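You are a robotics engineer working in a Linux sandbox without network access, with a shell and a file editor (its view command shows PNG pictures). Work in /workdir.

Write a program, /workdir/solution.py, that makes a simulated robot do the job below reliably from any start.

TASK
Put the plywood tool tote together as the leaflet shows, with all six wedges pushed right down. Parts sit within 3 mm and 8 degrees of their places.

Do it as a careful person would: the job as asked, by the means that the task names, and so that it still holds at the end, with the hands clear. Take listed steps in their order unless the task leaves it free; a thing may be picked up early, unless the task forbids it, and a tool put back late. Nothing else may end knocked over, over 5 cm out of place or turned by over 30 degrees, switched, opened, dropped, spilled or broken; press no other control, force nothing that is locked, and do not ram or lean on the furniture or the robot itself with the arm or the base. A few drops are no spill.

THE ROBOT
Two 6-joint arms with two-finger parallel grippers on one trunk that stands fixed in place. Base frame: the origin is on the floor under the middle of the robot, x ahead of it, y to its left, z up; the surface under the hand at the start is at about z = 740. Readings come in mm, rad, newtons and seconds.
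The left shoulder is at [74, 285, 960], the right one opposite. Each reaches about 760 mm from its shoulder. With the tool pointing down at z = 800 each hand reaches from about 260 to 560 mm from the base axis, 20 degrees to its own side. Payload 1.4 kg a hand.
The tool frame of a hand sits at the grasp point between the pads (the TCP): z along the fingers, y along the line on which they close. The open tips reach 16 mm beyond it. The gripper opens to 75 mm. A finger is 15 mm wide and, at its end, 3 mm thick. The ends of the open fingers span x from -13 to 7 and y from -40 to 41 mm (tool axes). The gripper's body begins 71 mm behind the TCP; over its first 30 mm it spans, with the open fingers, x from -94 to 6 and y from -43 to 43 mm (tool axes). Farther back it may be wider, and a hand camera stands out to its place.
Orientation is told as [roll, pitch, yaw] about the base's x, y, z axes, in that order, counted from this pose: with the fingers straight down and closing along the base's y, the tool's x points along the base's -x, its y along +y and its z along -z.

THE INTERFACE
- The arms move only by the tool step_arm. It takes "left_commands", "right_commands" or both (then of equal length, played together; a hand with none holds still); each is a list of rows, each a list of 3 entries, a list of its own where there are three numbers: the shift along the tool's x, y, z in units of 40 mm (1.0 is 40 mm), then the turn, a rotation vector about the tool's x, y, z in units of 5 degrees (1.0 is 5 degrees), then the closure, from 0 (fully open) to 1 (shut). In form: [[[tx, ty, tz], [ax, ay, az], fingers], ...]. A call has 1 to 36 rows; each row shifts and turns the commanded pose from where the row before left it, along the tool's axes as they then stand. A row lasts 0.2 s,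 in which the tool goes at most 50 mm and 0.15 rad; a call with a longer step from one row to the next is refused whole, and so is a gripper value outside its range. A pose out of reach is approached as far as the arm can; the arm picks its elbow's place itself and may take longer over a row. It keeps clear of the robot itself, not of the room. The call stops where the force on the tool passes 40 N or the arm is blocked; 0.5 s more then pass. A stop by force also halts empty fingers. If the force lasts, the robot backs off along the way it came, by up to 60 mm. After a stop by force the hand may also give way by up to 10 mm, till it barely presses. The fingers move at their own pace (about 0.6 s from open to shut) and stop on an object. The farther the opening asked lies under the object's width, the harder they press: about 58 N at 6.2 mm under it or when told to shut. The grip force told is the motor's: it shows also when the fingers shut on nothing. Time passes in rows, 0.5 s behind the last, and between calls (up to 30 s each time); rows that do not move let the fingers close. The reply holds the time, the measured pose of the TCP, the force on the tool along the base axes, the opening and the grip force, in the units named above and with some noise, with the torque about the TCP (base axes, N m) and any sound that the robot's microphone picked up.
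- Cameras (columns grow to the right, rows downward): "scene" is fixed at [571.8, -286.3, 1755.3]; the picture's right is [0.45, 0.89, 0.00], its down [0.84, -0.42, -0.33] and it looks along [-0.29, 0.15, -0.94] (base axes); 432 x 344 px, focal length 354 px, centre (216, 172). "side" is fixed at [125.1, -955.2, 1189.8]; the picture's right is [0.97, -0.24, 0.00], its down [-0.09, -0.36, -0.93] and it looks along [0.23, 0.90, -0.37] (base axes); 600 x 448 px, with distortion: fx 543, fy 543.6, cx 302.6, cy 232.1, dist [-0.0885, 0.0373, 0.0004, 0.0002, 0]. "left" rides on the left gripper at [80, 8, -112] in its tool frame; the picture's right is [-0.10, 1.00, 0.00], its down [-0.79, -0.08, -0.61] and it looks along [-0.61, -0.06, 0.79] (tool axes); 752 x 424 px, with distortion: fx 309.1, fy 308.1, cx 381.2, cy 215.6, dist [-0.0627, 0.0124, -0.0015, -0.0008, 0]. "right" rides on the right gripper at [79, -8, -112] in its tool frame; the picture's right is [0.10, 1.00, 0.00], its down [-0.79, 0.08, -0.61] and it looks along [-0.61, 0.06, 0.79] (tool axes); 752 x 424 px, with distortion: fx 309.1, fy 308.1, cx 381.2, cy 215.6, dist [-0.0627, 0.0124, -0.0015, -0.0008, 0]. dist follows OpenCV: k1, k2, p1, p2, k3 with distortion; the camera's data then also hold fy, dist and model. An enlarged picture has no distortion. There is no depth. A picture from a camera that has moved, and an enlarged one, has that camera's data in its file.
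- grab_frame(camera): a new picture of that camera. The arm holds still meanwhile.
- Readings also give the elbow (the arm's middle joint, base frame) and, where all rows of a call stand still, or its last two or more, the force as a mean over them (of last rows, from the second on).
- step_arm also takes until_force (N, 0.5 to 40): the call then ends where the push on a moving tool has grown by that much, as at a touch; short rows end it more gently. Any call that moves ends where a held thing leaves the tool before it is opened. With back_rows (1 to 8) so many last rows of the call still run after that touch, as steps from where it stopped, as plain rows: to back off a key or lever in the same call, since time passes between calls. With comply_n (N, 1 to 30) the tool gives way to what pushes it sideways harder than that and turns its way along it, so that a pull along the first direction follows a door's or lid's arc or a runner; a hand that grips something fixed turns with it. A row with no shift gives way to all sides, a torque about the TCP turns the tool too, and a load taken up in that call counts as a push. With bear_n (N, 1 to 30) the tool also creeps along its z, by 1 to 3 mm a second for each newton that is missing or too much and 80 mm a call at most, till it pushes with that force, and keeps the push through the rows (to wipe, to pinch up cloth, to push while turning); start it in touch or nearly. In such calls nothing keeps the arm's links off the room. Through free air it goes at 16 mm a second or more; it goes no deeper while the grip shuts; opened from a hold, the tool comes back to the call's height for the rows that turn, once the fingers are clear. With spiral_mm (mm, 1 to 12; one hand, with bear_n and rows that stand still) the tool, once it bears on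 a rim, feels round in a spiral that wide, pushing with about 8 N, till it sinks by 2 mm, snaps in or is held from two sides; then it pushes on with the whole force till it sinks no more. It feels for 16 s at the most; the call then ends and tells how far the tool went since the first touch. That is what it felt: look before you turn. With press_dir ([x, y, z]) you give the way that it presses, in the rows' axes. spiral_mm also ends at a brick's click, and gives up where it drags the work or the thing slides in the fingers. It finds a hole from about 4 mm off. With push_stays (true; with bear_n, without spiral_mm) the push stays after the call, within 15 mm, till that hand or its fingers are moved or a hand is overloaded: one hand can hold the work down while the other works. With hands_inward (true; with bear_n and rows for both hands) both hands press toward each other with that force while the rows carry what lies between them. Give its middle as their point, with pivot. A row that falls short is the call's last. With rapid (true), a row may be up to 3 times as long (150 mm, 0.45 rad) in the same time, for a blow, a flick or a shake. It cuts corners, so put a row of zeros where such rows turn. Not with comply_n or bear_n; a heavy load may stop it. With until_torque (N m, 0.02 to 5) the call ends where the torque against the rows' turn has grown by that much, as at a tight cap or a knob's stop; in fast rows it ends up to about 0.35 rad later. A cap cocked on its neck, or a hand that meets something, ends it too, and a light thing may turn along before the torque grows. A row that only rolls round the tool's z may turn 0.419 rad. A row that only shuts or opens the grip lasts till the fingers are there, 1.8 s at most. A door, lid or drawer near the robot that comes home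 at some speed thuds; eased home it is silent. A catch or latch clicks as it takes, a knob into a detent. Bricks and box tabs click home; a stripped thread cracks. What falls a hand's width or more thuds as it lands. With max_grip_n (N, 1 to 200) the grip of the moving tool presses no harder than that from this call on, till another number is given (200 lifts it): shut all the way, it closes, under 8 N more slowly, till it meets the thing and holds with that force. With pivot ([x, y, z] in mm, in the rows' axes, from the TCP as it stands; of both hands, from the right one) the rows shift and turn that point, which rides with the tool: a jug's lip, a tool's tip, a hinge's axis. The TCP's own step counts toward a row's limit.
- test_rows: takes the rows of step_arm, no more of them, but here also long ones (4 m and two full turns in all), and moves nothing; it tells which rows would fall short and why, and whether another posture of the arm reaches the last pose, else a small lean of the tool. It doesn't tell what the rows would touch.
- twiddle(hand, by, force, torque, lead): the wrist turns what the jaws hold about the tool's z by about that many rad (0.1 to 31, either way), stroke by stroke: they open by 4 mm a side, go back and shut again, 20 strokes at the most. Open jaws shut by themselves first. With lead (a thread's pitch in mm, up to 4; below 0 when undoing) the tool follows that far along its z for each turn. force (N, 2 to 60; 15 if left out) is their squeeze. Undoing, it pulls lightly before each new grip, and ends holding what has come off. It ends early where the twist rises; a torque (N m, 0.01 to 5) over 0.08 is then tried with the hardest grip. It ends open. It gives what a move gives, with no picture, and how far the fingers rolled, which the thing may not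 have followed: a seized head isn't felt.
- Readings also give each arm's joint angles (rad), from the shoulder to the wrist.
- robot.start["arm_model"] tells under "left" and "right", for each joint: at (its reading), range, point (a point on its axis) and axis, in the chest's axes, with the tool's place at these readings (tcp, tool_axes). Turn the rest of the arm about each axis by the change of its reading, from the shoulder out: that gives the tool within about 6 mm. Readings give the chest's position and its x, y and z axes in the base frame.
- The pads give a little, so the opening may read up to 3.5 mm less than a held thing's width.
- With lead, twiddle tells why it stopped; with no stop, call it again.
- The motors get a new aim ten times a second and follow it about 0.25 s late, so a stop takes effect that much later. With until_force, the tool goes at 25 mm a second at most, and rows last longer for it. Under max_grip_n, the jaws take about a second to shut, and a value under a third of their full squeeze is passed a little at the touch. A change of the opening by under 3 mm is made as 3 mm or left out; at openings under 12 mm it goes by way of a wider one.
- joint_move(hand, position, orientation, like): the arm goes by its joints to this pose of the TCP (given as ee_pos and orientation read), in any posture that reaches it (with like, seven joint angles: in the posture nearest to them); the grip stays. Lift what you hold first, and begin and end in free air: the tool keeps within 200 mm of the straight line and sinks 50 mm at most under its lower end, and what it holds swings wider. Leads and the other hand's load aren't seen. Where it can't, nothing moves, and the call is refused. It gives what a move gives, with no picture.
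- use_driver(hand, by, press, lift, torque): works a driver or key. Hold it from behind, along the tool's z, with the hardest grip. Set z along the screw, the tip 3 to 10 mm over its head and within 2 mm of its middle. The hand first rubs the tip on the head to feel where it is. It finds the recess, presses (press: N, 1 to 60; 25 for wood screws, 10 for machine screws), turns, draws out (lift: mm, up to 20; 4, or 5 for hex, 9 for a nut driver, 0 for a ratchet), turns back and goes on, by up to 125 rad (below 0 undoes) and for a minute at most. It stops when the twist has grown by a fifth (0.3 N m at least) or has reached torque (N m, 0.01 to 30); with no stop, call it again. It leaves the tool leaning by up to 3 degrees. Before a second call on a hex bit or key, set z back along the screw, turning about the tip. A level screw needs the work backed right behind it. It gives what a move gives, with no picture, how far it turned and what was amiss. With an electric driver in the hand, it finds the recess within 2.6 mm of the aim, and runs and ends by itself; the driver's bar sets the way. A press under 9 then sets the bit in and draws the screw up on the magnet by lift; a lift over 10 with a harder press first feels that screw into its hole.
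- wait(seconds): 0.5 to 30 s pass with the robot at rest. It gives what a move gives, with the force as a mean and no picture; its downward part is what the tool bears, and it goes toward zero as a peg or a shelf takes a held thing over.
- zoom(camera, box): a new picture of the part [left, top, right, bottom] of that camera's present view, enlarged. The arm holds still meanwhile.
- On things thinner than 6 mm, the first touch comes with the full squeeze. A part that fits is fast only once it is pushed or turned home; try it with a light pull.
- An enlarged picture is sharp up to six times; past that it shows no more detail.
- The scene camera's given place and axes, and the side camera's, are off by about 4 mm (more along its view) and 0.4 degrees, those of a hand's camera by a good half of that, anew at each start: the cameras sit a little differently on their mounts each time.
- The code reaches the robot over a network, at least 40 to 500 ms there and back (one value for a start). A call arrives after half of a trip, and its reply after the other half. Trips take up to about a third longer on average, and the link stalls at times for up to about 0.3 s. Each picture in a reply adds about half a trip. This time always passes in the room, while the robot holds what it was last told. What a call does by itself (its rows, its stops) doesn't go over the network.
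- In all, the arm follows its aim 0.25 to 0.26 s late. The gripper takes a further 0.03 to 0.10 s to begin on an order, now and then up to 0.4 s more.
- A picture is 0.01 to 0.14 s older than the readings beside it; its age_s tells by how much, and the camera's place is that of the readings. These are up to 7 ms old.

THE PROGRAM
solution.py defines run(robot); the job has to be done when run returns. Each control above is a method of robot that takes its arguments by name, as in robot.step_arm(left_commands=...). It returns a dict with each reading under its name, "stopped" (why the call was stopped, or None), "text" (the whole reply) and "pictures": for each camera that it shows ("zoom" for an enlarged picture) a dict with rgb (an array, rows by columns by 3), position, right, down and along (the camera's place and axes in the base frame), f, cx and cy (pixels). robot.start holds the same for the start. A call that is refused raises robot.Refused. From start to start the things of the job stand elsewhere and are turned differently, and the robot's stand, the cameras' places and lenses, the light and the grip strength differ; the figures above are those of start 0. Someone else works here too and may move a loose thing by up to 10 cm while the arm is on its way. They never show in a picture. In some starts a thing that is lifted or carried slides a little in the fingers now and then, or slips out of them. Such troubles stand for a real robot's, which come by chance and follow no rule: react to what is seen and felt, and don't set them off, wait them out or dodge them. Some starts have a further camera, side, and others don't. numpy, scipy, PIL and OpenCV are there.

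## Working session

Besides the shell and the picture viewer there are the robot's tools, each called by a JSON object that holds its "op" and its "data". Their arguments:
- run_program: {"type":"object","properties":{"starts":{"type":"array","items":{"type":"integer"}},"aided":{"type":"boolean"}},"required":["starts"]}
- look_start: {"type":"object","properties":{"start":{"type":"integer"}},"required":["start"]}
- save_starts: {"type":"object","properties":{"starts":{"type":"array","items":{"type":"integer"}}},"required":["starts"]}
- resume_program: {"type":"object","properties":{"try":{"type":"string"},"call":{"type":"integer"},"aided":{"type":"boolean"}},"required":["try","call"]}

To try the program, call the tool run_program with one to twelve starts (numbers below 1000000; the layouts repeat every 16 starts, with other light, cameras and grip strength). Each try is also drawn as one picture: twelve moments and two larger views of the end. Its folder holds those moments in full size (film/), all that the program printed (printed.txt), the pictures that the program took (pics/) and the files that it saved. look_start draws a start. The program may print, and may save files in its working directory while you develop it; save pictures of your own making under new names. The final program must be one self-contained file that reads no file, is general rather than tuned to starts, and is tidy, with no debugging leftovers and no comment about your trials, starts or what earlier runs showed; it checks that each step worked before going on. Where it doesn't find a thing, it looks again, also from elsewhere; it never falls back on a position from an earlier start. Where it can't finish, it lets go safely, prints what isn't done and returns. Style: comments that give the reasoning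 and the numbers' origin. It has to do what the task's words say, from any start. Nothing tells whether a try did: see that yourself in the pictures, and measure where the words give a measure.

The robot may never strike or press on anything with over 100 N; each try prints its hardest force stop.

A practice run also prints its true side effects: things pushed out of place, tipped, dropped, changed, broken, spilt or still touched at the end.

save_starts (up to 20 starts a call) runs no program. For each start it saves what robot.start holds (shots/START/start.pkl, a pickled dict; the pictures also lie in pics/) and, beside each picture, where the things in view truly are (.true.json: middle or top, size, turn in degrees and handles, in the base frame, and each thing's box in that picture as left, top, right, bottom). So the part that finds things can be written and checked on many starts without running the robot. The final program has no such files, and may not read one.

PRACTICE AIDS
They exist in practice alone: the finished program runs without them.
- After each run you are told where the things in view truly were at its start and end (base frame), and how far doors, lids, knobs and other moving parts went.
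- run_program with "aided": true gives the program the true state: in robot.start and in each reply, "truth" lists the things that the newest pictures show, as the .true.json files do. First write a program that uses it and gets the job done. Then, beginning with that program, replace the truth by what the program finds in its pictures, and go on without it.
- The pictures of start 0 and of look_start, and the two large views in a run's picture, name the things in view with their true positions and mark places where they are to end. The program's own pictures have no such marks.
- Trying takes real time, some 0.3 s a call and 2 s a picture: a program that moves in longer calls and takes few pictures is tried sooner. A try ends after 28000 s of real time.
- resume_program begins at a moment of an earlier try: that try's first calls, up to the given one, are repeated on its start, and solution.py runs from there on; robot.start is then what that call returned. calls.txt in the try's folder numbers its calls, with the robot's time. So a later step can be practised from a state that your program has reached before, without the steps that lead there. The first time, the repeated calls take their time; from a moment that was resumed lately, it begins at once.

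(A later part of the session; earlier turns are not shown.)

```bash
cd /workdir; cat src/e_arm.py src/f_find.py
```

```text
# ---------------------------------------------------------------------------
# The robot's own shape, in tool axes, measured in pictures of it
# ---------------------------------------------------------------------------

FINGERTIP = 16.0        # beyond the TCP
# Sections of a finger: z, x of the flat side, x of the web's edge, inner and outer y.
FINGER_CUTS = np.array([(16, 5.1, -6.6, 0, 3.1), (-11, 5.5, -30.9, 1, 7.9), (-50, 6.4, -62.6, 3, 23.2)])


def finger_shape(sign):
    rings = [box(web, flat, sign * inner, sign * outer, z, z) for z, flat, web, inner, outer in FINGER_CUTS]
    base = box(-96, 7, sign * 3, sign * 24, -66, -50)
    shape = Shape([np.vstack(rings[:2]), np.vstack(rings[1:]), base], 3)
    # Only the long edges near the tip are sharp enough to be fitted.
    e = shape.edge
    shape.edge = e[(np.abs(e[:, 5]) > 0.3) & (e[:, 2] > np.where(e[:, 0] > 0, -50, -30))]
    return shape


def finger_points():
    """Points on both faces of the finger on the +y side, 8 mm apart at most so that no ply slips between."""
    back = np.array([-16, -9, -2, 4, 11, 20, 30, 41, 48, 53, 63])
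    webs = np.array([-7, -13, -19, -25, -32, -40, -50, -63, -78, -96, -96])
    points = []
    for z, web in zip(-back, webs):
        flat, inner, outer = (np.interp(-z, -FINGER_CUTS[:, 0], FINGER_CUTS[:, i]) for i in (1, 3, 4))
        points += [(x, y, z) for x in np.linspace(web, flat, int((flat - web) / 8) + 2) for y in (inner, outer)]
    return np.array(points)


FINGERS = [finger_shape(1), finger_shape(-1)]
FINGER_POINTS = finger_points()
PALM = Shape([box(-96, 8, -45, 45, -88, -63), box(-73, -15, -27, 27, -195, -88)])
STALK = Shape([box(-15, 72, -10, 10, -126, -116), box(71, 102, -19, 19, -137, -105)])
# Rails, motor, stalk and camera as balls: x, y, z, radius.
PALM_BALLS = np.array([(x, y, -76, 13) for x in np.linspace(-85, -4, 6) for y in np.linspace(-33, 33, 5)] +
                      [(-44, 0, z, 31) for z in (-105, -130, -155, -180)] + [(-84, 0, -95, 16)] +
                      [(x, 0, -121, 11) for x in (-5, 15, 35, 55)] + [(87, y, -121, 18) for y in (-8, 8)])


def hand_balls(opening, count):
    """Centres (count, m, 3) and radii (m) of a hand's balls in tool axes; the fingers' are points."""
    finger = FINGER_POINTS + np.broadcast_to(opening, count)[:, None, None] * Y / 2
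    centres = np.concatenate([finger, finger * (1, -1, 1), np.tile(PALM_BALLS[:, :3], (count, 1, 1))], 1)
    return centres, np.r_[np.zeros(2 * len(FINGER_POINTS)), PALM_BALLS[:, 3]]


# Upper arm, forearm and wrist, each with x along it from its first joint and y along that joint's axis.
LINKS = [Shape([box(-45, 305, -42, 42, -38, 38)]), Shape([box(0, 285, -38, 38, -35, 50)]),
         Shape([box(0, 107, -34, 34, -30, 97)])]
# The beam that carries the arms, with their two mounts and the post of the head.
TRUNK = Shape([box(-80, 165, -432, 432, -165, -110), box(-80, -10, -35, 35, -110, 600),
               box(20, 100, 260, 340, -110, -30), box(20, 100, -340, -260, -110, -30)])


# ---------------------------------------------------------------------------
# An arm: where its hand truly is, and how it is moved
# ---------------------------------------------------------------------------

STIFFNESS = np.array([80, 80, 80, 10, 10, 10.0])        # N m/rad, from pressing on the table
# Shaking the aim by a little more than each joint's friction lag keeps the joints
# from sticking. The signs make neighbouring joints cancel at the TCP.
SHAKE = np.array([0.55, 1.5, -1.0, 1.2, -1.2, 1.1]) * DEG
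SHIFT_TURN = np.r_[1, 1, 1, DEG, DEG, DEG]
# The error between read and true pose: usual value and spread of each group of six
# numbers, from fitting the hand cameras' poses in many postures.
ERRORS = np.array([
    (np.r_[0, 0, 0, 0, -0.8, 0] * SHIFT_TURN, np.r_[5, 4, 2.5, 0.3, 0.4, 0.4] * SHIFT_TURN),    # the arm's foot
    (np.zeros(6), np.r_[0.5, 0.6, 0.8, 1.3, 2, 2.7] * DEG),                                     # joint zeros
    (np.r_[0.15, 0.04, 0.03, 0.4, 0.6, 0.35] * DEG, np.r_[0.1, 0.02, 0.02, 0.15, 0.25, 0.2] * DEG),     # give per N m
    (np.r_[0.14, 0, 0, 0.06, 0.04, 0.04] * DEG, np.r_[0.06, 0.01, 0.01, 0.03, 0.04, 0.04] * DEG),       # play
    (np.zeros(6), np.r_[0.7, 0.7, 1, 0.25, 0.25, 0.25] * SHIFT_TURN),                           # the hand on the wrist
    (np.zeros(6), np.r_[0.6, 0.6, 0.6, 0.13, 0.13, 0.13] * SHIFT_TURN)])                        # the rest, near here
HERE = slice(30, 36)


def holding_torques(q):
    """What the motors need to carry the arm (N m); the masses are estimates."""
    T, points, axes = forward(q, np.zeros(3))
    places = np.stack([points[..., 1:3, :].mean(-2), points[..., 2:4, :].mean(-2), points[..., 4, :],
                       T[..., :3, :] @ (-44, 0, -105, 1)], -2)
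    masses = np.array([1.2, 1.0, 0.5, 0.9]) * (np.array([1, 2, 3, 5]) >= np.arange(6)[:, None])
    moments = masses @ places - masses.sum(1)[:, None] * points
    return 9.81e-3 * (cross(moments, Z) * axes).sum(-1)


def link_frames(q, foot):
    """Frames of the three LINKS: (..., 3, 4, 4)."""
    _, points, axes = forward(q, foot)
    x = points[..., 2:5, :] - points[..., 1:4, :]
    x /= norm(x, axis=-1, keepdims=True)
    y = axes[..., 1:4, :]
    T = np.zeros(x.shape[:-1] + (4, 4))
    T[..., :3, :] = np.stack([x, y, cross(x, y), points[..., 1:4, :]], -1)
    T[..., 3, 3] = 1
    return T


def camera_pose(data):
    u, _, v = np.linalg.svd(np.array([data["right"], data["down"], data["along"]]).T)
    return pose(data["position"], u @ v)


def eased(count):
    """count steps from 0 to 1 that begin and end at half pace."""
    pace = np.ones(count)
    pace[[0, -1]] = 0.5
    return np.cumsum(pace) / pace.sum()


class Arm:
    def __init__(self, robot, side):
        start = robot.start
        self.robot, self.side, self.other = robot, side, None
        self.sign = 1 if side == "left" else -1
        self.foot = np.array(start["chest position"]) + np.array(start["arm_model"][side]["point"][0]) * (1, 1, 0)
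        self.error, self.doubt = ERRORS[:, 0].flatten(), np.diag(ERRORS[:, 1].flatten() ** 2)
        self.hand = Body(side + " hand", PALM, margin=2)
        self.camera = Body(side, None, inv(self.read_pose(start)) @ camera_pose(start["pictures"][side]), self.hand)
        self.fingers = [Body("finger", shape, parent=self.hand, margin=1) for shape in FINGERS]
        self.stalk = Body("stalk", STALK, parent=self.hand, margin=3)
        self.links = [Body("link", shape, margin=8) for shape in LINKS]
        self.bodies = [self.hand, self.stalk] + self.fingers + self.links
        self.q = self.aim = inverse(self.read_pose(start), self.foot)
        self.bias = np.zeros(6)     # what the aim has to lie beyond the angles wanted
        self.push = np.zeros(6)     # and what it lies farther still, to press on something
        self.opening, self.held, self.grasp = 75.0, None, None
        self.goal, self.tries = None, 0     # the seat that the held part is meant for, and how often that was tried
        self.way_out = None         # in a tight place, the pose to which the hand can go straight back
        self.busy = False           # holding something down, or about to set a part in
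        self.note(start)

    def read_pose(self, reply):
        R = Rotation.from_euler("xyz", reply[self.side + "_orientation"]).as_matrix()
        return pose(reply[self.side + "_ee_pos"], R @ TOOL_DOWN)

    def note(self, reply):
        """Takes in new readings. What pictures told about the error just here fades with the way gone."""
        q = inverse(self.read_pose(reply), self.foot)
        gone = np.abs(q - self.q).max()
        if gone > 0.15 * DEG:
            kept = 0.85 * np.exp(-gone / (25 * DEG))
            self.error[HERE] *= kept
            self.doubt[HERE] *= kept
            self.doubt[:, HERE] *= kept
            self.doubt[HERE, HERE] += (1 - kept ** 2) * np.diag(ERRORS[5, 1] ** 2)
        self.q, self.gap = q, reply[self.side + "_finger_gap"]
        for finger, sign in zip(self.fingers, (1, -1)):
            finger.local = pose(Y * sign * self.gap / 2)
        self.show(q, self.aim - q)

    def show(self, q, strain=0):
        """Puts the arm's bodies where they are at these readings."""
        self.hand.T = self.true_pose(q, strain)
        for link, T in zip(self.links, link_frames(q + self.error[6:12], self.foot)):
            link.T = T

    def _model(self, q, strain):
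        base, zeros, give, play, wrist, here = self.error.reshape(6, 6)
        torque = STIFFNESS * strain + holding_torques(q)
        slack = np.tanh(torque / (STIFFNESS * 0.25 * DEG))      # play is taken up within a quarter degree of strain
        q = q + zeros - give * torque - play * slack
        T = twisted(np.eye(4), base, self.foot) @ forward(q, self.foot)[0] @ pose(wrist[:3], rot(wrist[3:]))
        T[..., :3, :3] = rot(here[3:]) @ T[..., :3, :3]
        T[..., :3, 3] += here[:3]
        return T, q, torque, slack

    def true_pose(self, q, strain=0):
        return self._model(q, strain)[0]

    def _slopes(self):
        """How the hand's twist depends on the error's numbers."""
        T, q, torque, slack = self._model(self.q, self.aim - self.q)
        J = jacobian(q, self.foot)
        return np.hstack([loose(1, 1 / DEG, None, self.foot - T[:3, 3]), J, -J * torque, -J * slack,
                          loose(1, 1 / DEG, T), np.eye(6)])

    def looseness(self):
        H = self._slopes()
        return np.linalg.cholesky(H @ self.doubt @ H.T)

    def learn(self, basis, z, spread):
        """A Kalman step: a fit has found the hand at basis @ z from where it was thought to be."""
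        gain = self.doubt @ self._slopes().T @ np.linalg.inv(basis).T
        self.error = self.error + gain @ z
        self.doubt = self.doubt - gain @ (np.eye(6) - spread) @ gain.T
        self.show(self.q, self.aim - self.q)

    def reach(self, T, rounds=1):
        """The readings at which the hand truly is at the poses T; NaN where it is too far."""
        wanted = inverse(T, self.foot)
        q = wanted - self.error[6:12]
        for _ in range(rounds):
            q = q + wanted - inverse(self.true_pose(q, self.bias), self.foot)
        return q

    def angles(self, T):
        q = self.reach(T, 3)
        if not spare(q) > -3 * DEG:
            raise Trouble(f"the {self.side} hand can't reach {T[:3, 3].round()}")
        return q

    def run(self, path):
        """Plays aims, one a row. Returns why it was stopped, or None."""
        poses = [forward(self.aim, self.foot)[0]]
        for a, b in zip([self.aim] + list(path), path):
            step = difference(forward(b, self.foot)[0], poses[-1])
            count = int(max(norm(step[:3]) / 45, norm(step[3:]) / 0.135)) + 1     # a tenth under a row's limits
            poses += list(forward(a + np.outer(np.arange(1, count + 1) / count, b - a), self.foot)[0])
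        steps = [inv(a) @ b for a, b in zip(poses, poses[1:])]
        rows = [[(s[:3, 3] / 40).tolist(), (rotvec(s) / (5 * DEG)).tolist(), 1 - self.opening / 75] for s in steps]
        for first in range(0, len(rows), 36):
            reply = self.robot.step_arm(**{self.side + "_commands": rows[first:first + 36]})
            self.aim = inverse(poses[min(first + 36, len(rows))], self.foot)
            self.note(reply)
            self.other.note(reply)
            if reply["stopped"]:
                self.reset_aim(self.read_pose(reply))
                return reply["stopped"]
        return None

    def reset_aim(self, T):
        """After a stop the aim is unknown; a move by the joints to where the hand is sets it anew."""
        self.aim = inverse(T, self.foot)
        try:
            orientation = Rotation.from_matrix(T[:3, :3] @ TOOL_DOWN).as_euler("xyz")
            self.note(self.robot.joint_move(hand=self.side, position=T[:3, 3].tolist(), orientation=orientation.tolist()))
        except self.robot.Refused:
            pass

    def follow(self, corners):
        """Moves by the joints through the corners."""
        corners = np.array([self.q] + list(corners))
        fine = np.vstack([corners[:1]] + [np.linspace(a, b, 9)[1:] for a, b in zip(corners, corners[1:])])
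        poses = forward(fine, self.foot)[0]
        steps = np.array([difference(b, a) for a, b in zip(poses, poses[1:])])
        rows = np.r_[0, np.cumsum(np.maximum(norm(steps[:, :3], axis=1) / 40, norm(steps[:, 3:], axis=1) / 0.125))]
        self.bias = self.bias * np.exp(-rows[-1] / 15)
        at = eased(int(rows[-1]) + 2) * rows[-1]
        return self.run(np.stack([np.interp(at, rows, column) for column in fine.T], 1) + self.bias)

    def line(self, T, pace=20.0, shake=0.0, calm=0, force=np.zeros(3), point=None):
        """Moves straight to the true pose T at pace mm a row, shaking the aim by a share of SHAKE;
        calm more rows let the shaking die down there. It then presses at the point with force (N)."""
        start = self.hand.T
        way = difference(T, start)
        count = int(max(norm(way[:3]), 300 * norm(way[3:])) / pace) + 1
        path = [self.angles(twisted(start, way * share)) for share in eased(count)]
        path = np.array(path + path[-1:] * (calm + bool(shake)))
        wrench = np.r_[force, cross(FINGERTIP * T[:3, 2] if point is None else point - T[:3, 3], force)]
        push = jacobian(path[-1], self.foot).T @ wrench / 1000 / STIFFNESS
        swings = np.r_[np.full(count, shake), np.linspace(shake, 0.2 * shake, calm), [0] * bool(shake)]
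        swings *= (-1) ** np.arange(len(path))
        rising = np.minimum(np.arange(1, len(path) + 1) / min(max(count, 4), len(path)), 1)
        pushes, self.push = self.push + np.outer(rising, push - self.push), push
        return self.run(path + self.bias + np.outer(swings, SHAKE) + pushes)

    def settle(self, T, miss, tries=3):
        """Comes to rest at T, again and again till miss() is under 1."""
        for _ in range(tries):
            stopped = self.line(T, 10, 1.0, 6)
            if stopped:
                return stopped
            if miss() < 1:
                break
            if norm(self.hand.T[:3, 3] - T[:3, 3]) > 12:        # twice what friction and load explain
                return "the hand has met something"
            # What is left is part load and part chance, so only a share of it goes into the bias.
            self.bias = np.clip(self.bias + 0.7 * (self.angles(T) - self.q), -1.5 * DEG, 1.5 * DEG)
        return None

    def relax(self):
        """Takes the strain out, so that nothing springs when the fingers open."""
        self.push = np.zeros(6)
        return self.run([(self.aim + self.q) / 2, self.q + self.bias])

    def set_opening(self, opening):
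        self.opening = opening
        return self.run([self.aim])

    def has_hold(self):
        return self.gap > self.grasp["width"] - 6       # the pads give by up to 3.5 mm, and the bar may roll

    def balls(self, q, opening, load=True):
        """The arm at angles q (n, 6) as balls: centres (n, m, 3) and radii (m)."""
        T, q = self._model(np.atleast_2d(q), 0)[:2]
        local, radii = hand_balls(opening, len(q))
        if load and self.held:
            outline = apply(self.held.local, self.held.shape.outline)
            local = np.concatenate([local, np.tile(outline, (len(q), 1, 1))], 1)
            radii = np.r_[radii, np.zeros(len(outline))]
        _, joints, axes = forward(q, self.foot + self.error[:3])
        along = np.linspace(0.2, 1, 5)[:, None]
        links = [joints[:, None, 1] + (0.5 + along / 2) * (joints[:, None, 2] - joints[:, None, 1]),
                 joints[:, None, 2] + along * (joints[:, None, 3] - joints[:, None, 2]),
                 joints[:, None, 4] + 62 * axes[:, None, 4]]
        return np.concatenate([carried(T, local)] + links, 1), np.r_[radii, np.full(11, 45.0)]


# ---------------------------------------------------------------------------
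# Finding things whose place is not known
# ---------------------------------------------------------------------------

GRID = 3.0          # mm between the places tried
TURNS = 12          # directions into which edges are sorted


def edge_maps(picture, xs, ys, z):
    """How much each grid point of the level plane z looks like an edge, for each direction of its normal."""
    points = np.stack(list(np.meshgrid(xs, ys, indexing="ij")) + [np.full((len(xs), len(ys)), z)], -1)
    pixels, depth = picture.project(points)
    shown = picture.within(pixels, depth, 3)
    cell = GRID * picture.f[0] / np.median(depth[shown]) if shown.any() else 1.0
    flat = picture.sample(cv2.GaussianBlur(picture.tones, (0, 0), max(0.3 * cell, 0.1)), pixels)
    gx, gy = np.gradient(flat, axis=(0, 1))
    xx, xy, yy = (gx * gx).sum(2), (gx * gy).sum(2), (gy * gy).sum(2)
    maps = []
    for angle in np.arange(TURNS) * np.pi / TURNS:
        c, s = np.cos(angle), np.sin(angle)
        across = c * c * xx + 2 * c * s * xy + s * s * yy
        like = (across / (across + 0.04 ** 2) * (across / (xx + yy + 1e-9)) ** 4 * shown).astype(np.float32)
        like = cv2.dilate(like, np.ones((3, 3), np.uint8))
        # An edge counts for less where there are many, as on the leaflet.
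        maps.append(np.round(100 * (like - cv2.blur(like, (13, 13)))).astype(np.int16))
    return maps


def likely_places(picture, members, area, turns, keep=4):
    """The best poses on the table, within area (x0, x1, y0, y1) and between two turns, for shapes at poses relative to one another."""
    bodies = [Body("", shape, T) for shape, T in members]
    rows = []
    for body in bodies:
        T, e = body.T, body.shape.edge
        e = np.hstack([apply(T, e[:, :3])] + [e[:, k:k + 3] @ T[:3, :3].T for k in (3, 6, 9)])
        rows.append(e[(np.abs(e[:, 5]) < 0.01) & (np.maximum(e[:, 8], e[:, 11]) > 0.4)])
    rows = np.vstack(rows)
    rows = rows[unhidden(3000 * Z, rows[:, :3], bodies)]
    levels, counts = np.unique(rows[:, 2].round(), return_counts=True)
    levels = levels[counts >= 0.04 * len(rows)]
    rows = rows[np.isin(rows[:, 2].round(), levels)]
    rows = rows[np.random.default_rng(0).permutation(len(rows))[:110]]
    rim = int(norm(rows[:, :2], axis=1).max() / GRID) + 2
    xs, ys = (np.arange(a - rim * GRID, b + rim * GRID, GRID) for a, b in (area[:2], area[2:]))
    maps = {z: edge_maps(picture, xs, ys, TABLE + z) for z in levels}
    nx, ny = len(xs) - 2 * rim, len(ys) - 2 * rim
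    best, best_yaw = np.full((nx, ny), -10 ** 4, np.int16), np.zeros((nx, ny))
    for yaw in np.arange(*turns, 2 * GRID / (rim * GRID)):
        R = rot(Z * yaw)
        cells = np.round(rows[:, :3] @ R[:2].T / GRID).astype(int) + rim
        bins = np.round((np.arctan2(rows[:, 4], rows[:, 3]) + yaw + np.pi / 2) / np.pi * TURNS).astype(int) % TURNS
        total = np.zeros((nx, ny), np.int16)
        for (i, j), k, z in zip(cells, bins, rows[:, 2].round()):
            total += maps[z][k][i:i + nx, j:j + ny]
        best_yaw[total > best] = yaw
        best = np.maximum(best, total)
    places = []
    for _ in range(keep):
        i, j = np.unravel_index(best.argmax(), best.shape)
        places.append(flat_pose(xs[i + rim], ys[j + rim], TABLE, best_yaw[i, j]))
        best[max(i - 3, 0):i + 4, max(j - 3, 0):j + 4] = -10 ** 4
    return places


def redness(picture):
    """From -1 to 1: how far each pixel has the wedges' reddish brown rather than the table's tan."""
    r, g, b = cv2.split(np.log(cv2.GaussianBlur(picture.rgb.astype(np.float32), (0, 0), 1.0) + 6))
    # Light and shade move a colour along one line of these two ratios; the wedges lie 0.12 to 0.22 off it.
    off = (r - g) - 0.5 * (g - b)
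    return np.clip((off - picture.camera.tan - 0.08) / 0.04, -1, 1)


def usual_tan(picture):
    r, g, b = cv2.split(np.log(cv2.GaussianBlur(picture.rgb.astype(np.float32), (0, 0), 1.0) + 6))
    return np.median(((r - g) - 0.5 * (g - b))[(r - g > 0.15) & (g - b > 0.15)])


def silhouette(picture, T, scale=1.0):
    """A wedge at T as a small mask, with the pixel of its upper left corner."""
    hulls = [picture.project(apply(T, solid))[0] * scale for solid in WEDGE.solids]
    corner = np.vstack(hulls).min(0).astype(int)
    mask = np.zeros(np.minimum(np.vstack(hulls).max(0).astype(int) - corner + 2, 2000)[::-1], np.uint8)
    for hull in hulls:
        cv2.fillConvexPoly(mask, cv2.convexHull(((hull - corner) * 16).astype(np.int32)), 1, shift=4)
    return mask, corner


def covered(picture, poses):
    """Which pixels wedges at these poses cover."""
    mask = np.zeros(picture.size[::-1], np.uint8)
    for T in poses:
        for solid in WEDGE.solids:
            pixels, depth = picture.project(apply(T, solid))
            if depth.min() > 25:
                cv2.fillConvexPoly(mask, cv2.convexHull((pixels * 16).astype(np.int32)), 1, shift=4)
    return mask


def on_ray(picture, pixel, z):
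    eye, ray = picture.camera.T[:3, 3], picture.rays([pixel])[0]
    return eye + ray * (z - eye[2]) / min(ray[2], -1e-3)


# A loose wedge stands on its tip or lies on a wide or a narrow face: the turn, and the height of its frame.
WEDGE_LIES = [(np.eye(3), SHANK), (rot(Y * np.pi / 2), 6.0), (rot(X * np.pi / 2), 8.0)]


def wedge_guesses(picture, evidence, pixel, level):
    """For each way to lie on the level, the two poses near the pixel that cover most of the evidence."""
    scale = min(1.0, 1.5 * norm(on_ray(picture, pixel, level) - picture.camera.T[:3, 3]) / picture.f[0])
    reach = 70
    corner = (np.asarray(pixel) * scale).astype(int) - reach
    patch = cv2.warpAffine(cv2.GaussianBlur(evidence, (0, 0), 0.4 / scale),
                           np.array([[scale, 0, -corner[0]], [0, scale, -corner[1]]]), (2 * reach, 2 * reach))
    guesses = []
    for k, (R, height) in list(enumerate(WEDGE_LIES))[int(level > TABLE):]:     # one that fell there won't stand
        rated = []
        for yaw in np.arange(0, 360 if k else 180, 10) * DEG:
            mask, at = silhouette(picture, pose(on_ray(picture, pixel, level + height), rot(Z * yaw) @ R), scale)
            if max(mask.shape) < 2 * reach:
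                _, gain, _, place = cv2.minMaxLoc(cv2.matchTemplate(patch, mask.astype(np.float32), cv2.TM_CCORR))
                origin = on_ray(picture, pixel + (corner + place - at) / scale, level + height)
                rated.append((gain, yaw, pose(origin, rot(Z * yaw) @ R)))
        rated.sort(key=lambda r: -r[0])
        others = [r for r in rated if abs(np.sin((r[1] - rated[0][1]) / (2 if k else 1))) > 0.4]
        guesses += [r[2] for r in rated[:1] + others[:1]]
    return guesses


def leaflet_edge(picture, near, hiders):
    """The pose of the leaflet's lower edge: the line behind the point near where white paper begins."""
    rgb = cv2.blur(picture.rgb.astype(np.float32), (2, 2)) + 6
    paper = (np.log(rgb[..., 0] / rgb[..., 2]) < 0.3) * np.clip(rgb.min(2) / np.percentile(rgb.min(2), 97), 0, 1)
    along, back = np.meshgrid(np.arange(-520, 521, 8.0), np.arange(0, 330, 3.0))
    best = (0, None)
    for yaw in np.arange(-24, 25, 1.5) * DEG:
        frame = flat_pose(near[0], near[1], TABLE, yaw)
        points = apply(frame, np.stack([back, along, 0 * back], -1))
        pixels, depth = picture.project(points)
        seen = picture.within(pixels, depth) & unhidden(picture.camera.T[:3, 3], points.reshape(-1, 3), hiders).reshape(back.shape)
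        white = picture.sample(paper.astype(np.float32), pixels) * seen
        # Paper behind the line and none before it, over the leaflet's 420 mm.
        step = cv2.filter2D(white, -1, np.outer([-1] * 6 + [0] + [1, 1, 1, 0.5, 0.3, 0.2], np.ones(53)), borderType=cv2.BORDER_CONSTANT)
        i, j = np.unravel_index(step.argmax(), step.shape)
        best = max(best, (step[i, j] / 212, frame @ pose((back[i, j], along[i, j], 0))), key=lambda b: b[0])
    return best[1] if best[0] > 0.15 else None
```

```bash
cd /workdir; cat src/g_bench.py src/h_survey.py
```

```text
# ---------------------------------------------------------------------------
# The bench: what is known to be on it, looking at it, and moving over it
# ---------------------------------------------------------------------------

# What the joints' clearances leave a built-in part: mm along and degrees about its own axes.
PLAY = {END: ((0.5, 0.5, 0), (0.3, 0, 0.3)), SIDE: ((0.5, 0.6, 0.2), (0.7, 0, 0.3)), DIVIDER: ((0.6, 0.6, 0.2), (0.7, 0, 0.4)),
        BAR: ((1.0, 0.6, 0.4), (0, 0, 0.3)), WEDGE: ((0.4, 0.3, 0.3), (0, 0, 0))}


def clearance(centres, radii, bodies, most=30.0, table=True):
    """The room, up to most, between each ball (poses, balls) and the table or any of the bodies."""
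    points, radii = centres.reshape(-1, 3), np.tile(radii, len(centres))
    room = np.minimum(points[:, 2] - TABLE - radii, most) if table else np.full(len(points), float(most))
    low, high = points.min(0) - most - radii.max(), points.max(0) + most + radii.max()
    for body in bodies:
        T, shape = body.T, body.shape
        middle = apply(T, shape.middle)
        if norm(middle - np.clip(middle, low, high)) < shape.radius:
            local = apply(inv(T), points)
            near = np.maximum(shape.low - local, local - shape.high).max(1) - radii < most
            if near.any():
                room[near] = np.minimum(room[near], shape.distance(local[near]) - radii[near])
    return room.reshape(centres.shape[:2])


def travel_time(a, b):
    """A rough measure, in rad, of the way between angles."""
    return (np.abs(a - b) * (1.5, 1.5, 1.2, 1, 1, 1)).max(-1)


class Bench:
    def __init__(self, robot):
        start = robot.start
        self.robot = robot
        self.arms = left, right = Arm(robot, "left"), Arm(robot, "right")
        left.other, right.other = right, left
        self.scene = Body("scene", None, camera_pose(start["pictures"]["scene"]))
        self.lenses = {name: lens_of(start["pictures"][name]) for name in ("scene", "left", "right")}
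        self.trunk = Body("trunk", TRUNK, pose(start["chest position"]), margin=5)
        for camera in (self.scene, left.camera, right.camera):
            camera.tan = usual_tan(Picture(start["pictures"][camera.name], camera))
        self.things = []
        self.missing = []       # parts that have gone astray, each where it was last known
        self.random = np.random.default_rng(0)

    # Looking

    def group(self, root):
        return [thing for thing in self.things if thing.rides_on(root)]

    def hiders(self):
        return self.things + [self.trunk] + self.arms[0].bodies + self.arms[1].bodies

    def zoom_box(self, camera, points, margin):
        """The part of the camera's picture that holds the points with margin mm around them."""
        whole = Picture(self.lenses[camera.name], camera)
        pixels, depth = whole.project(np.atleast_2d(points))
        low, high = pixels.min(0), pixels.max(0)
        share = ((high - low + 2 * margin * whole.f / max(depth.min(), 50)) / whole.size).max()
        half = np.clip(share, 1 / 6, 1) * whole.size / 2        # a picture is sharp up to six times
        middle = np.clip((low + high) / 2, half, whole.size - half)
        return np.r_[middle - half, middle + half].round()

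    def picture(self, camera, points=None, margin=30):
        if points is None:
            return Picture(self.robot.grab_frame(camera=camera.name)["pictures"][camera.name], camera)
        box = self.zoom_box(camera, points, margin).astype(int).tolist()
        return Picture(self.robot.zoom(camera=camera.name, box=box)["pictures"]["zoom"], camera)

    def imagined(self, camera, points=None, margin=30):
        lens = self.lenses[camera.name]
        if points is not None:
            box = self.zoom_box(camera, points, margin)
            times = lens["size"][0] / (box[2] - box[0])
            lens = {"f": lens["f"] * times, "cx": (lens["cx"] - box[0]) * times, "cy": (lens["cy"] - box[1]) * times,
                    "size": lens["size"]}
        return Picture(lens, camera)

    def in_view(self, pictures):
        return [thing for thing in self.things if thing.shape is not LEAFLET and any(
            p.within(*p.project(apply(thing.T, thing.shape.outline))).sum() > 3 for p in pictures)]

    def freedoms(self, pictures, shown, free):
        """Besides the free bodies, the hands are loose, the tote's parts have their play, and
        the things on the table are a little loose even where nothing has moved them."""
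        bases = {t: on_table(t.slack, t.slack / 2) for t in self.things if t.parent is None and any(s.rides_on(t) for s in shown)}
        bases.update({t: loose(*PLAY[t.shape], t.T) for t in shown if t.home is not None})
        bases.update({a.hand: a.looseness() for a in self.arms if a.held in shown or any(p.camera is a.camera for p in pictures)})
        return {**bases, **free}

    def fit(self, pictures, free=None, tries=2):
        """Puts the hands, the free bodies and all else in view where the pictures show them."""
        shown, free = self.in_view(pictures), free or {}
        if not shown:
            raise Trouble("nothing known is in view")
        for part in shown:
            if part.home is not None and part not in free:
                part.local = part.home
        bases = self.freedoms(pictures, shown, free)
        fit = Fit(pictures, shown, self.hiders(), bases, tries)
        pushed = {root: self.pushed_to(fit, root) for root in bases if root in self.things and root.parent is None}
        if any(T is not None for T in pushed.values()):
            fit.undo()
            for root, T in pushed.items():
                root.T = root.T if T is None else T
            fit = Fit(pictures, shown, self.hiders(), bases, tries)
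        for arm in self.arms:
            if arm.hand in bases:
                span = fit.spans[fit.free.index(arm.hand)]
                arm.learn(bases[arm.hand], fit.z[span], fit.spread[span, span])
        return fit

    def pushed_to(self, fit, root):
        """Where a thing is, if the fit found few of its edges and clearly more are found up to 30 mm away."""
        group = [thing for thing in fit.shown if thing.rides_on(root)]
        count, share = fit.seen(*group)
        if count < 25 or share > 0.7:
            return None
        wider = Fit(fit.pictures, group, self.hiders(), {root: on_table(11, 25 if root.shape is WEDGE else 4)}, 4)
        T = root.T
        wider.undo()
        return T if wider.agrees(group, 25, max(share + 0.15, 0.62)) else None

    # Moving

    def obstacles(self, arm, but=(), other=True):
        bodies = [t for t in self.things if t is not arm.held and t not in but] + [self.trunk]
        return bodies + arm.other.bodies if other else [b for b in bodies if b is not arm.other.held]

    def room(self, arm, q, bodies, table=True):
        """The least room round the arm and what it holds, at each of the angles q."""
        return clearance(*arm.balls(q, arm.opening), bodies, table=table).min(1)

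    def raised(self, arm, q, height):
        """Angles that have the hand so much higher, drawn in as far as that needs."""
        T = forward(q, arm.foot)[0]
        inward = unit((arm.foot - T[:3, 3]) * (1, 1, 0))
        tried = inverse(np.array([shifted(T, height * Z + back * inward) for back in range(0, 200, 20)]), arm.foot)
        good = spare(tried) > min(spare(q), 5 * DEG) - DEG
        return tried[good.argmax()] if good.any() else q

    def route(self, arm, goal, bodies):
        """Corners of a way by the joints that keeps 20 mm clear, or gains room from where it begins
        and ends. The straight way is tried first, then ever higher ones, then detours."""
        def is_clear(corners):
            path = np.vstack([arm.q] + [np.linspace(a, b, int(travel_time(a, b) / (2.5 * DEG)) + 2)[1:]
                                        for a, b in zip([arm.q] + corners, corners)])
            gone = np.r_[0, np.cumsum(travel_time(path[1:], path[:-1]))]
            room = self.room(arm, path, bodies)
            return (room >= np.minimum(np.minimum(room[0] + 60 * gone, room[-1] + 60 * (gone[-1] - gone)), 20) - 1).all()

        if is_clear([goal]):
            return [goal]
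        ways = [[self.raised(arm, arm.q, a), self.raised(arm, goal, b)]
                for a, b in itertools.product((0, 50, 110, 190), repeat=2)][1:]
        detours = [[a, np.clip((a + b) / 2 + self.random.normal(0, (0.35, 0.4, 0.3, 0.4, 0.4, 0.5)),
                               LOWEST + 0.1, HIGHEST - 0.1), b] for a, b in ways for _ in range(12)]
        for options in (ways, [d for d in detours if spare(d[1]) > 0]):
            for corners in sorted(options, key=lambda c: travel_time(np.array([arm.q] + c), np.array(c + [goal])).sum()):
                if is_clear(corners + [goal]):
                    return corners + [goal]
        return None

    def travel(self, arm, goal, unseen=()):
        """Takes the arm to the angles, after sending the other away if that is in the way."""
        bodies = self.obstacles(arm) + list(unseen)
        corners = self.room(arm, goal, arm.other.bodies, table=False)[0] > 20 and self.route(arm, goal, bodies)
        if not corners and not arm.other.busy:
            self.park(arm.other)
            corners = self.route(arm, goal, bodies)
        if not corners:
            raise Trouble(f"the {arm.side} arm has no free way")
        stopped = arm.follow(corners)
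        if stopped:
            raise Trouble(stopped)

    def park(self, arm, swing=15):
        """Draws the arm in with the fingers down, 280 mm over the table, swung so far to its own side."""
        goal = np.array([arm.sign * swing, -20, 105, 85, 0, 0]) * DEG
        if travel_time(arm.q, goal) > 4 * DEG:
            corners = self.route(arm, goal, self.obstacles(arm))
            if not corners:
                raise Trouble(f"the {arm.side} arm has no free way")
            arm.follow(corners)

    def viewpoints(self, arm, point, near, far, lowest):
        """Angles at which the hand's camera has the point in the free part of its picture."""
        count = 6000
        low, high = (-np.pi, lowest * DEG, -np.pi, -20 * DEG, -22 * DEG), (np.pi, np.pi / 2, np.pi, 0, 22 * DEG)
        azimuth, height, spin, tip, pan = self.random.uniform(low, high, (count, 5)).T
        toward = Rotation.from_euler("ZYZ", np.c_[azimuth, np.pi / 2 + height, spin])
        T = np.tile(np.eye(4), (count, 1, 1))
        T[:, :3, :3] = (toward * Rotation.from_euler("XY", np.c_[tip, pan])).as_matrix()
        T[:, :3, 3] = point - toward.apply(Z) * self.random.uniform(near, far, (count, 1))
        q = arm.reach(T @ inv(arm.camera.local))
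        return q[spare(q) > 10 * DEG]

    def best_of(self, arm, options, is_free, cost, count=30):
        """Of the first options that are free, taken by their nearness, the one whose cost
        is least while the arm is imagined there."""
        way = travel_time(options, arm.q)
        order = np.argsort(way + self.random.uniform(0, 1.5, len(way)))
        best, rated = (np.inf, None), 0
        for chunk in np.array_split(order[:1200], 40):
            for k in chunk[is_free(options[chunk])] if len(chunk) and rated < count else []:
                arm.show(options[k])
                best = min(best, (cost() + 0.15 * way[k], k), key=lambda b: b[0])
                rated += 1
        arm.show(arm.q, arm.aim - arm.q)
        return None if best[1] is None else options[best[1]]

    def go_and_see(self, arm, points, near, far, lowest=45, unknown=0):
        """Brings the hand's camera to where it sees most of the points. Things not found yet may be so high."""
        def missed():
            view = self.imagined(arm.camera)
            seen = view.within(*view.project(points), 15) & unhidden(arm.camera.T[:3, 3], points, self.hiders())
            return 4 * (1 - seen.mean())

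        if arm.opening < 75 and not arm.held:
            arm.set_opening(75)
        unseen = [Body("", Shape([box(150, 900, -700, 700, TABLE - 50, TABLE + unknown)]))] if unknown else []
        bodies = self.obstacles(arm, other=arm.other.busy) + unseen
        q = self.best_of(arm, self.viewpoints(arm, points.mean(0), near, far, lowest),
                         lambda qs: self.room(arm, qs, bodies) > 25, missed, 60)
        if q is None:
            raise Trouble(f"the {arm.side} camera can't get a view")
        self.travel(arm, q, unseen)
        return self.picture(arm.camera)


# ---------------------------------------------------------------------------
# Taking stock of the bench
# ---------------------------------------------------------------------------

WORK_AREA = np.array([165, 760, -620, 620])     # what the arms can reach of the table
HOLDER_SLOTS = {END: 55.0, SIDE: 0.0, DIVIDER: -55.0}


def corners_of(bodies):
    return np.vstack([apply(b.T, b.shape.corners) for b in bodies])


def around(point, reach):
    """The part of the work area within reach of the point."""
    area = np.repeat(point[:2], 2) + reach * np.array([-1, 1, -1, 1])
    return np.clip(area, np.repeat(WORK_AREA[::2], 2), np.repeat(WORK_AREA[1::2], 2))


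class Survey(Bench):
    def of(self, shape):
        return [thing for thing in self.things if thing.shape is shape]

    def overview(self):
        for arm in self.arms:
            if not arm.busy:
                self.park(arm, 105)
        return self.picture(self.scene)

    def hand_view(self, arm, points, near=260, unknown=0):
        """A picture of the points by the hand's camera, with the hand's pose put right by it."""
        picture = self.go_and_see(arm, points, near, near + 80, 50, unknown)
        if self.in_view([picture]):
            self.fit([picture], tries=3)
        return picture

    def hand_views(self, area, unknown):
        """Pictures by the hands' cameras that together cover the area, from its middle outward."""
        spots = [np.linspace(a, b, 2 * int((b - a) / 300) + 3)[1::2] for a, b in (area[:2], area[2:])]
        middle = area.reshape(2, 2).mean(1)
        for x, y in sorted(itertools.product(*spots), key=lambda spot: norm(spot - middle)):
            points = np.array([(x + a, y + b, TABLE) for a in (-100, 0, 100) for b in (-100, 0, 100)])
            for arm in sorted(self.arms, key=lambda a: -a.sign * y):
                try:
                    if not arm.held:
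                        yield self.hand_view(arm, points, 340, unknown)
                        break
                except Trouble:
                    pass

    def spot(self, picture, group, area, turns):
        """Looks for a group of bodies, the first of which carries the others, in the picture."""
        root, before = group[0], group[0].T
        lie = inv(flat_pose(*before[:2, 3], TABLE, heading(before)))
        members = [(body.shape, lie @ body.T) for body in group]
        new = [body for body in group if body not in self.things]
        self.things += new
        for place in likely_places(picture, members, area, turns):
            root.T = place @ members[0][1]
            zoom = self.picture(picture.camera, corners_of(group), 40)
            if Fit([zoom], group, self.hiders(), {root: on_table(8, 3)}).agrees(group, 60, 0.55):
                self.fit([zoom], {root: on_table(2, 1)})
                return zoom
        root.T = before
        self.things = [thing for thing in self.things if thing not in new]
        return None

    def survey(self):
        for arm in self.arms:
            # The open fingers, always in view, show how the camera sits on the hand.
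            picture = Picture(self.robot.start["pictures"][arm.side], arm.camera)
            fingers = [Body("finger", finger.shape, finger.T) for finger in arm.fingers]
            if not Fit([picture], fingers, fingers, {arm.camera: loose(2.3, 0.23)}).agrees(fingers, 60, 0.7):
                raise Trouble(f"the {arm.side} camera doesn't show its fingers")
        overview = self.overview()
        self.floor, self.block, self.rest = Body("floor", FLOOR), Body("block", BLOCK), Body("rest", REST)
        self.bar = Body("bar", BAR, pose(27 * Z), self.rest)
        wanted = [(group, WORK_AREA, (0, np.pi)) for group in ([self.floor], [self.block], [self.rest, self.bar])]
        for half in ((60, 620), (-620, -60)):
            holder = Body("holder", HOLDER)
            panels = [Body(name, shape, pose((0, y, 9)), holder)
                      for name, (shape, y) in zip(("end", "side", "divider"), HOLDER_SLOTS.items())]
            wanted.append(([holder] + panels, np.r_[WORK_AREA[:2], half], (0, 2 * np.pi)))
        for group, _, _ in wanted:
            group[0].T = pose(TABLE * Z)
        zooms = [zoom for zoom in (self.spot(overview, *want) for want in wanted) if zoom]
        if not zooms:
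            raise Trouble("none of the parts is to be seen")
        roots = [thing for thing in self.things if thing.parent is None]
        self.fit(zooms, {self.scene: loose((4, 4, 6), 0.4), **{root: on_table(6, 1) for root in roots}})
        behind = max(thing.T[0, 3] for thing in roots if thing.shape is not HOLDER)
        edge = leaflet_edge(overview, (behind, np.mean([root.T[1, 3] for root in roots])), self.hiders())
        self.things += [Body("leaflet", LEAFLET, edge)] if edge is not None else []
        for group, area, turns in wanted:
            if group[0] not in self.things and not any(self.spot(p, group, area, turns) for p in self.hand_views(area, 165)):
                raise Trouble(f"the {group[0].name} is not to be seen")
        if self.floor.T[1, 0] < 0:      # from here on the floor's x points to the robot's left
            self.floor.T = self.floor.T @ HALF_TURN
        stretch = np.array([(x, y, 20) for x in np.linspace(-200, 200, 9) for y in (-60, 0, 60)])
        stretch = apply(self.block.T, stretch)
        self.spot_wedges(self.picture(self.scene, stretch, 10))
        for arm in self.arms:
            self.spot_wedges(self.hand_view(arm, stretch[arm.sign * (stretch[:, 1] - stretch[:, 1].mean()) > -60], unknown=50))
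        self.find_wedges(self.block.T[:3, 3])

    def lose(self, part):
        part.ride_on(None)
        part.home = None
        self.things.remove(part)
        self.missing.append(part)

    def take_stock(self):
        """Finds again whatever has been moved or dropped."""
        overview = self.overview()
        for root in [self.floor, self.block, self.rest] + self.of(HOLDER):
            group = [root] + [thing for thing in self.group(root) if thing is not root]
            if not self.fit([self.picture(self.scene, corners_of(group), 40)], {root: on_table(3, 1.5)}).agrees(group, 30, 0.5):
                area, turns = around(root.T[:3, 3], 130), heading(root.T) + np.array([-50, 50]) * DEG
                if not self.spot(overview, group, area, turns) and not any(
                        self.spot(picture, group, area, turns) for picture in self.hand_views(area, 165)):
                    raise Trouble(f"the {root.name} is not to be seen")
        while self.missing:
            part = self.missing[0]
            if part.shape is not WEDGE:
                raise Trouble(f"the {part.name} is lost")
            self.find_wedges(part.T[:3, 3])
            self.missing.pop(0)

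    # Wedges

    def find_wedges(self, near):
        """Looks on, first round the point near, till all six wedges are known."""
        def views():
            yield self.overview()
            yield from self.hand_views(around(near, 140), 50)
            yield from self.hand_views(WORK_AREA, 50)

        pictures = views()
        while len(self.of(WEDGE)) < 6:
            picture = next(pictures, None)
            if picture is None:
                raise Trouble("a wedge is not to be found")
            self.spot_wedges(picture)

    def unexplained(self, picture):
        """The picture's redness, but for the wedges that are known."""
        known = covered(picture, [wedge.T for wedge in self.of(WEDGE)])
        return redness(picture) * (1 - cv2.dilate(known, np.ones((5, 5), np.uint8)))

    def spot_wedges(self, picture):
        """Takes a close look at each red patch of the picture and adds the wedges that it finds."""
        tried = np.zeros(picture.size[::-1], np.uint8)
        eye, leaflets = picture.camera.T[:3, 3], self.of(LEAFLET)
        while len(self.of(WEDGE)) < 6:
            red = cv2.morphologyEx((self.unexplained(picture) > 0.3).astype(np.uint8), cv2.MORPH_OPEN, np.ones((2, 2)))
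            patches = []
            for k, (*_, size) in enumerate((found := cv2.connectedComponentsWithStats(red * (1 - tried)))[2][1:], 1):
                point = on_ray(picture, found[3][k], TABLE + 25)
                area = size * (norm(point - eye) / picture.f[0]) ** 2       # a head's top has 192 square mm
                if (80 < area < 5000 and (np.abs(around(point, 0)[::2] - point[:2]) < 25).all()
                        and unhidden(eye, point[None], leaflets + [self.trunk])[0]):
                    patches.append((min(area, 300), k))
            if not patches:
                return
            patch = (found[1] == max(patches)[1]).astype(np.uint8)
            pixel = cv2.minMaxLoc(cv2.distanceTransform(patch, cv2.DIST_L2, 3))[3]
            wedge = self.identify(picture.camera, on_ray(picture, pixel, TABLE + 25))
            tried |= cv2.circle(patch * (wedge is None), pixel, 2, 1, -1).astype(np.uint8)

    def identify(self, camera, point):
        """Adds the wedge that the camera sees toward the point, if a close picture shows clearly how it lies."""
        picture = self.picture(camera, point, 45)
        eye, pixel = camera.T[:3, 3], picture.project(point)[0]
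        evidence = self.unexplained(picture)
        # Where something stands before the place, a lack of red says nothing.
        grid = np.mgrid[0:picture.size[1]:4, 0:picture.size[0]:4]
        rays = picture.rays(grid[::-1].reshape(2, -1).T)
        free = unhidden(eye, eye + rays / norm(rays, axis=1)[:, None] * norm(point - eye), self.hiders())
        free = cv2.resize(free.reshape(grid.shape[1:]).astype(np.float32), tuple(picture.size.tolist()))
        evidence = np.maximum(evidence, -free)
        hole = loose((0.8, 0.6, 0), (1.5, 1.5, 4), self.block.T)
        guesses = [(T, self.block, hole) for T in self.free_holes()
                   if norm(cross(apply(T, 13 * Z) - eye, unit(point - eye))) < 45]
        for level in TABLE + np.array([0, 9, 28, DECK_Z]):
            if self.bears(on_ray(picture, pixel, level + 8), level, 25):
                guesses += [(T, None, on_table(1.5, 6)) for T in wedge_guesses(picture, evidence, pixel, level)
                            if self.bears(apply(T, 8 * Z), level, 2) and self.is_vacant(T)]
        best = (0, None)
        for T, parent, play in guesses:
            wedge = Body("wedge", WEDGE, T)
            fit = Fit([picture], [wedge], self.hiders() + [wedge], {wedge: play}, 1)
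            mask = covered(picture, [wedge.T]) > 0
            gain = evidence[mask].sum() * (norm(point - eye) / picture.f[0]) ** 2
            clear = fit.agrees([wedge], 22, 0.5) and evidence[mask].sum() > 0.5 * np.abs(evidence[mask]).sum()
            # Being in a hole explains the same patch with fewer free numbers.
            rating = gain + 15 * fit.score + 100 * bool(parent)
            if rating > best[0]:
                wedge.ride_on(parent)
                best = (rating, wedge if clear and gain > 120 else None)
        if best[1]:
            self.things.append(best[1])
        return best[1]

    def free_holes(self):
        holes = [self.block.T @ pose((x, 0, 28)) for x in BLOCK_HOLES]
        return [T for T in holes if all(norm(wedge.T[:3, 3] - T[:3, 3]) > 10 for wedge in self.of(WEDGE))]

    def bears(self, point, level, reach):
        """Whether there is a surface at that level within reach of the point."""
        under = np.array([(*point[:2], level - 2)]) + reach * np.array([(0, 0, 0), X, -X, Y, -Y])
        return level == TABLE or any(((t.shape.distance(apply(inv(t.T), under)) < 0) &
                                      (t.shape.distance(apply(inv(t.T), under + 4 * Z)) > 0)).any() for t in self.things)

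    def is_vacant(self, T):
        return clearance(apply(shifted(T, 3 * Z), WEDGE.outline)[None], np.zeros(len(WEDGE.outline)), self.things).min() > -3
```

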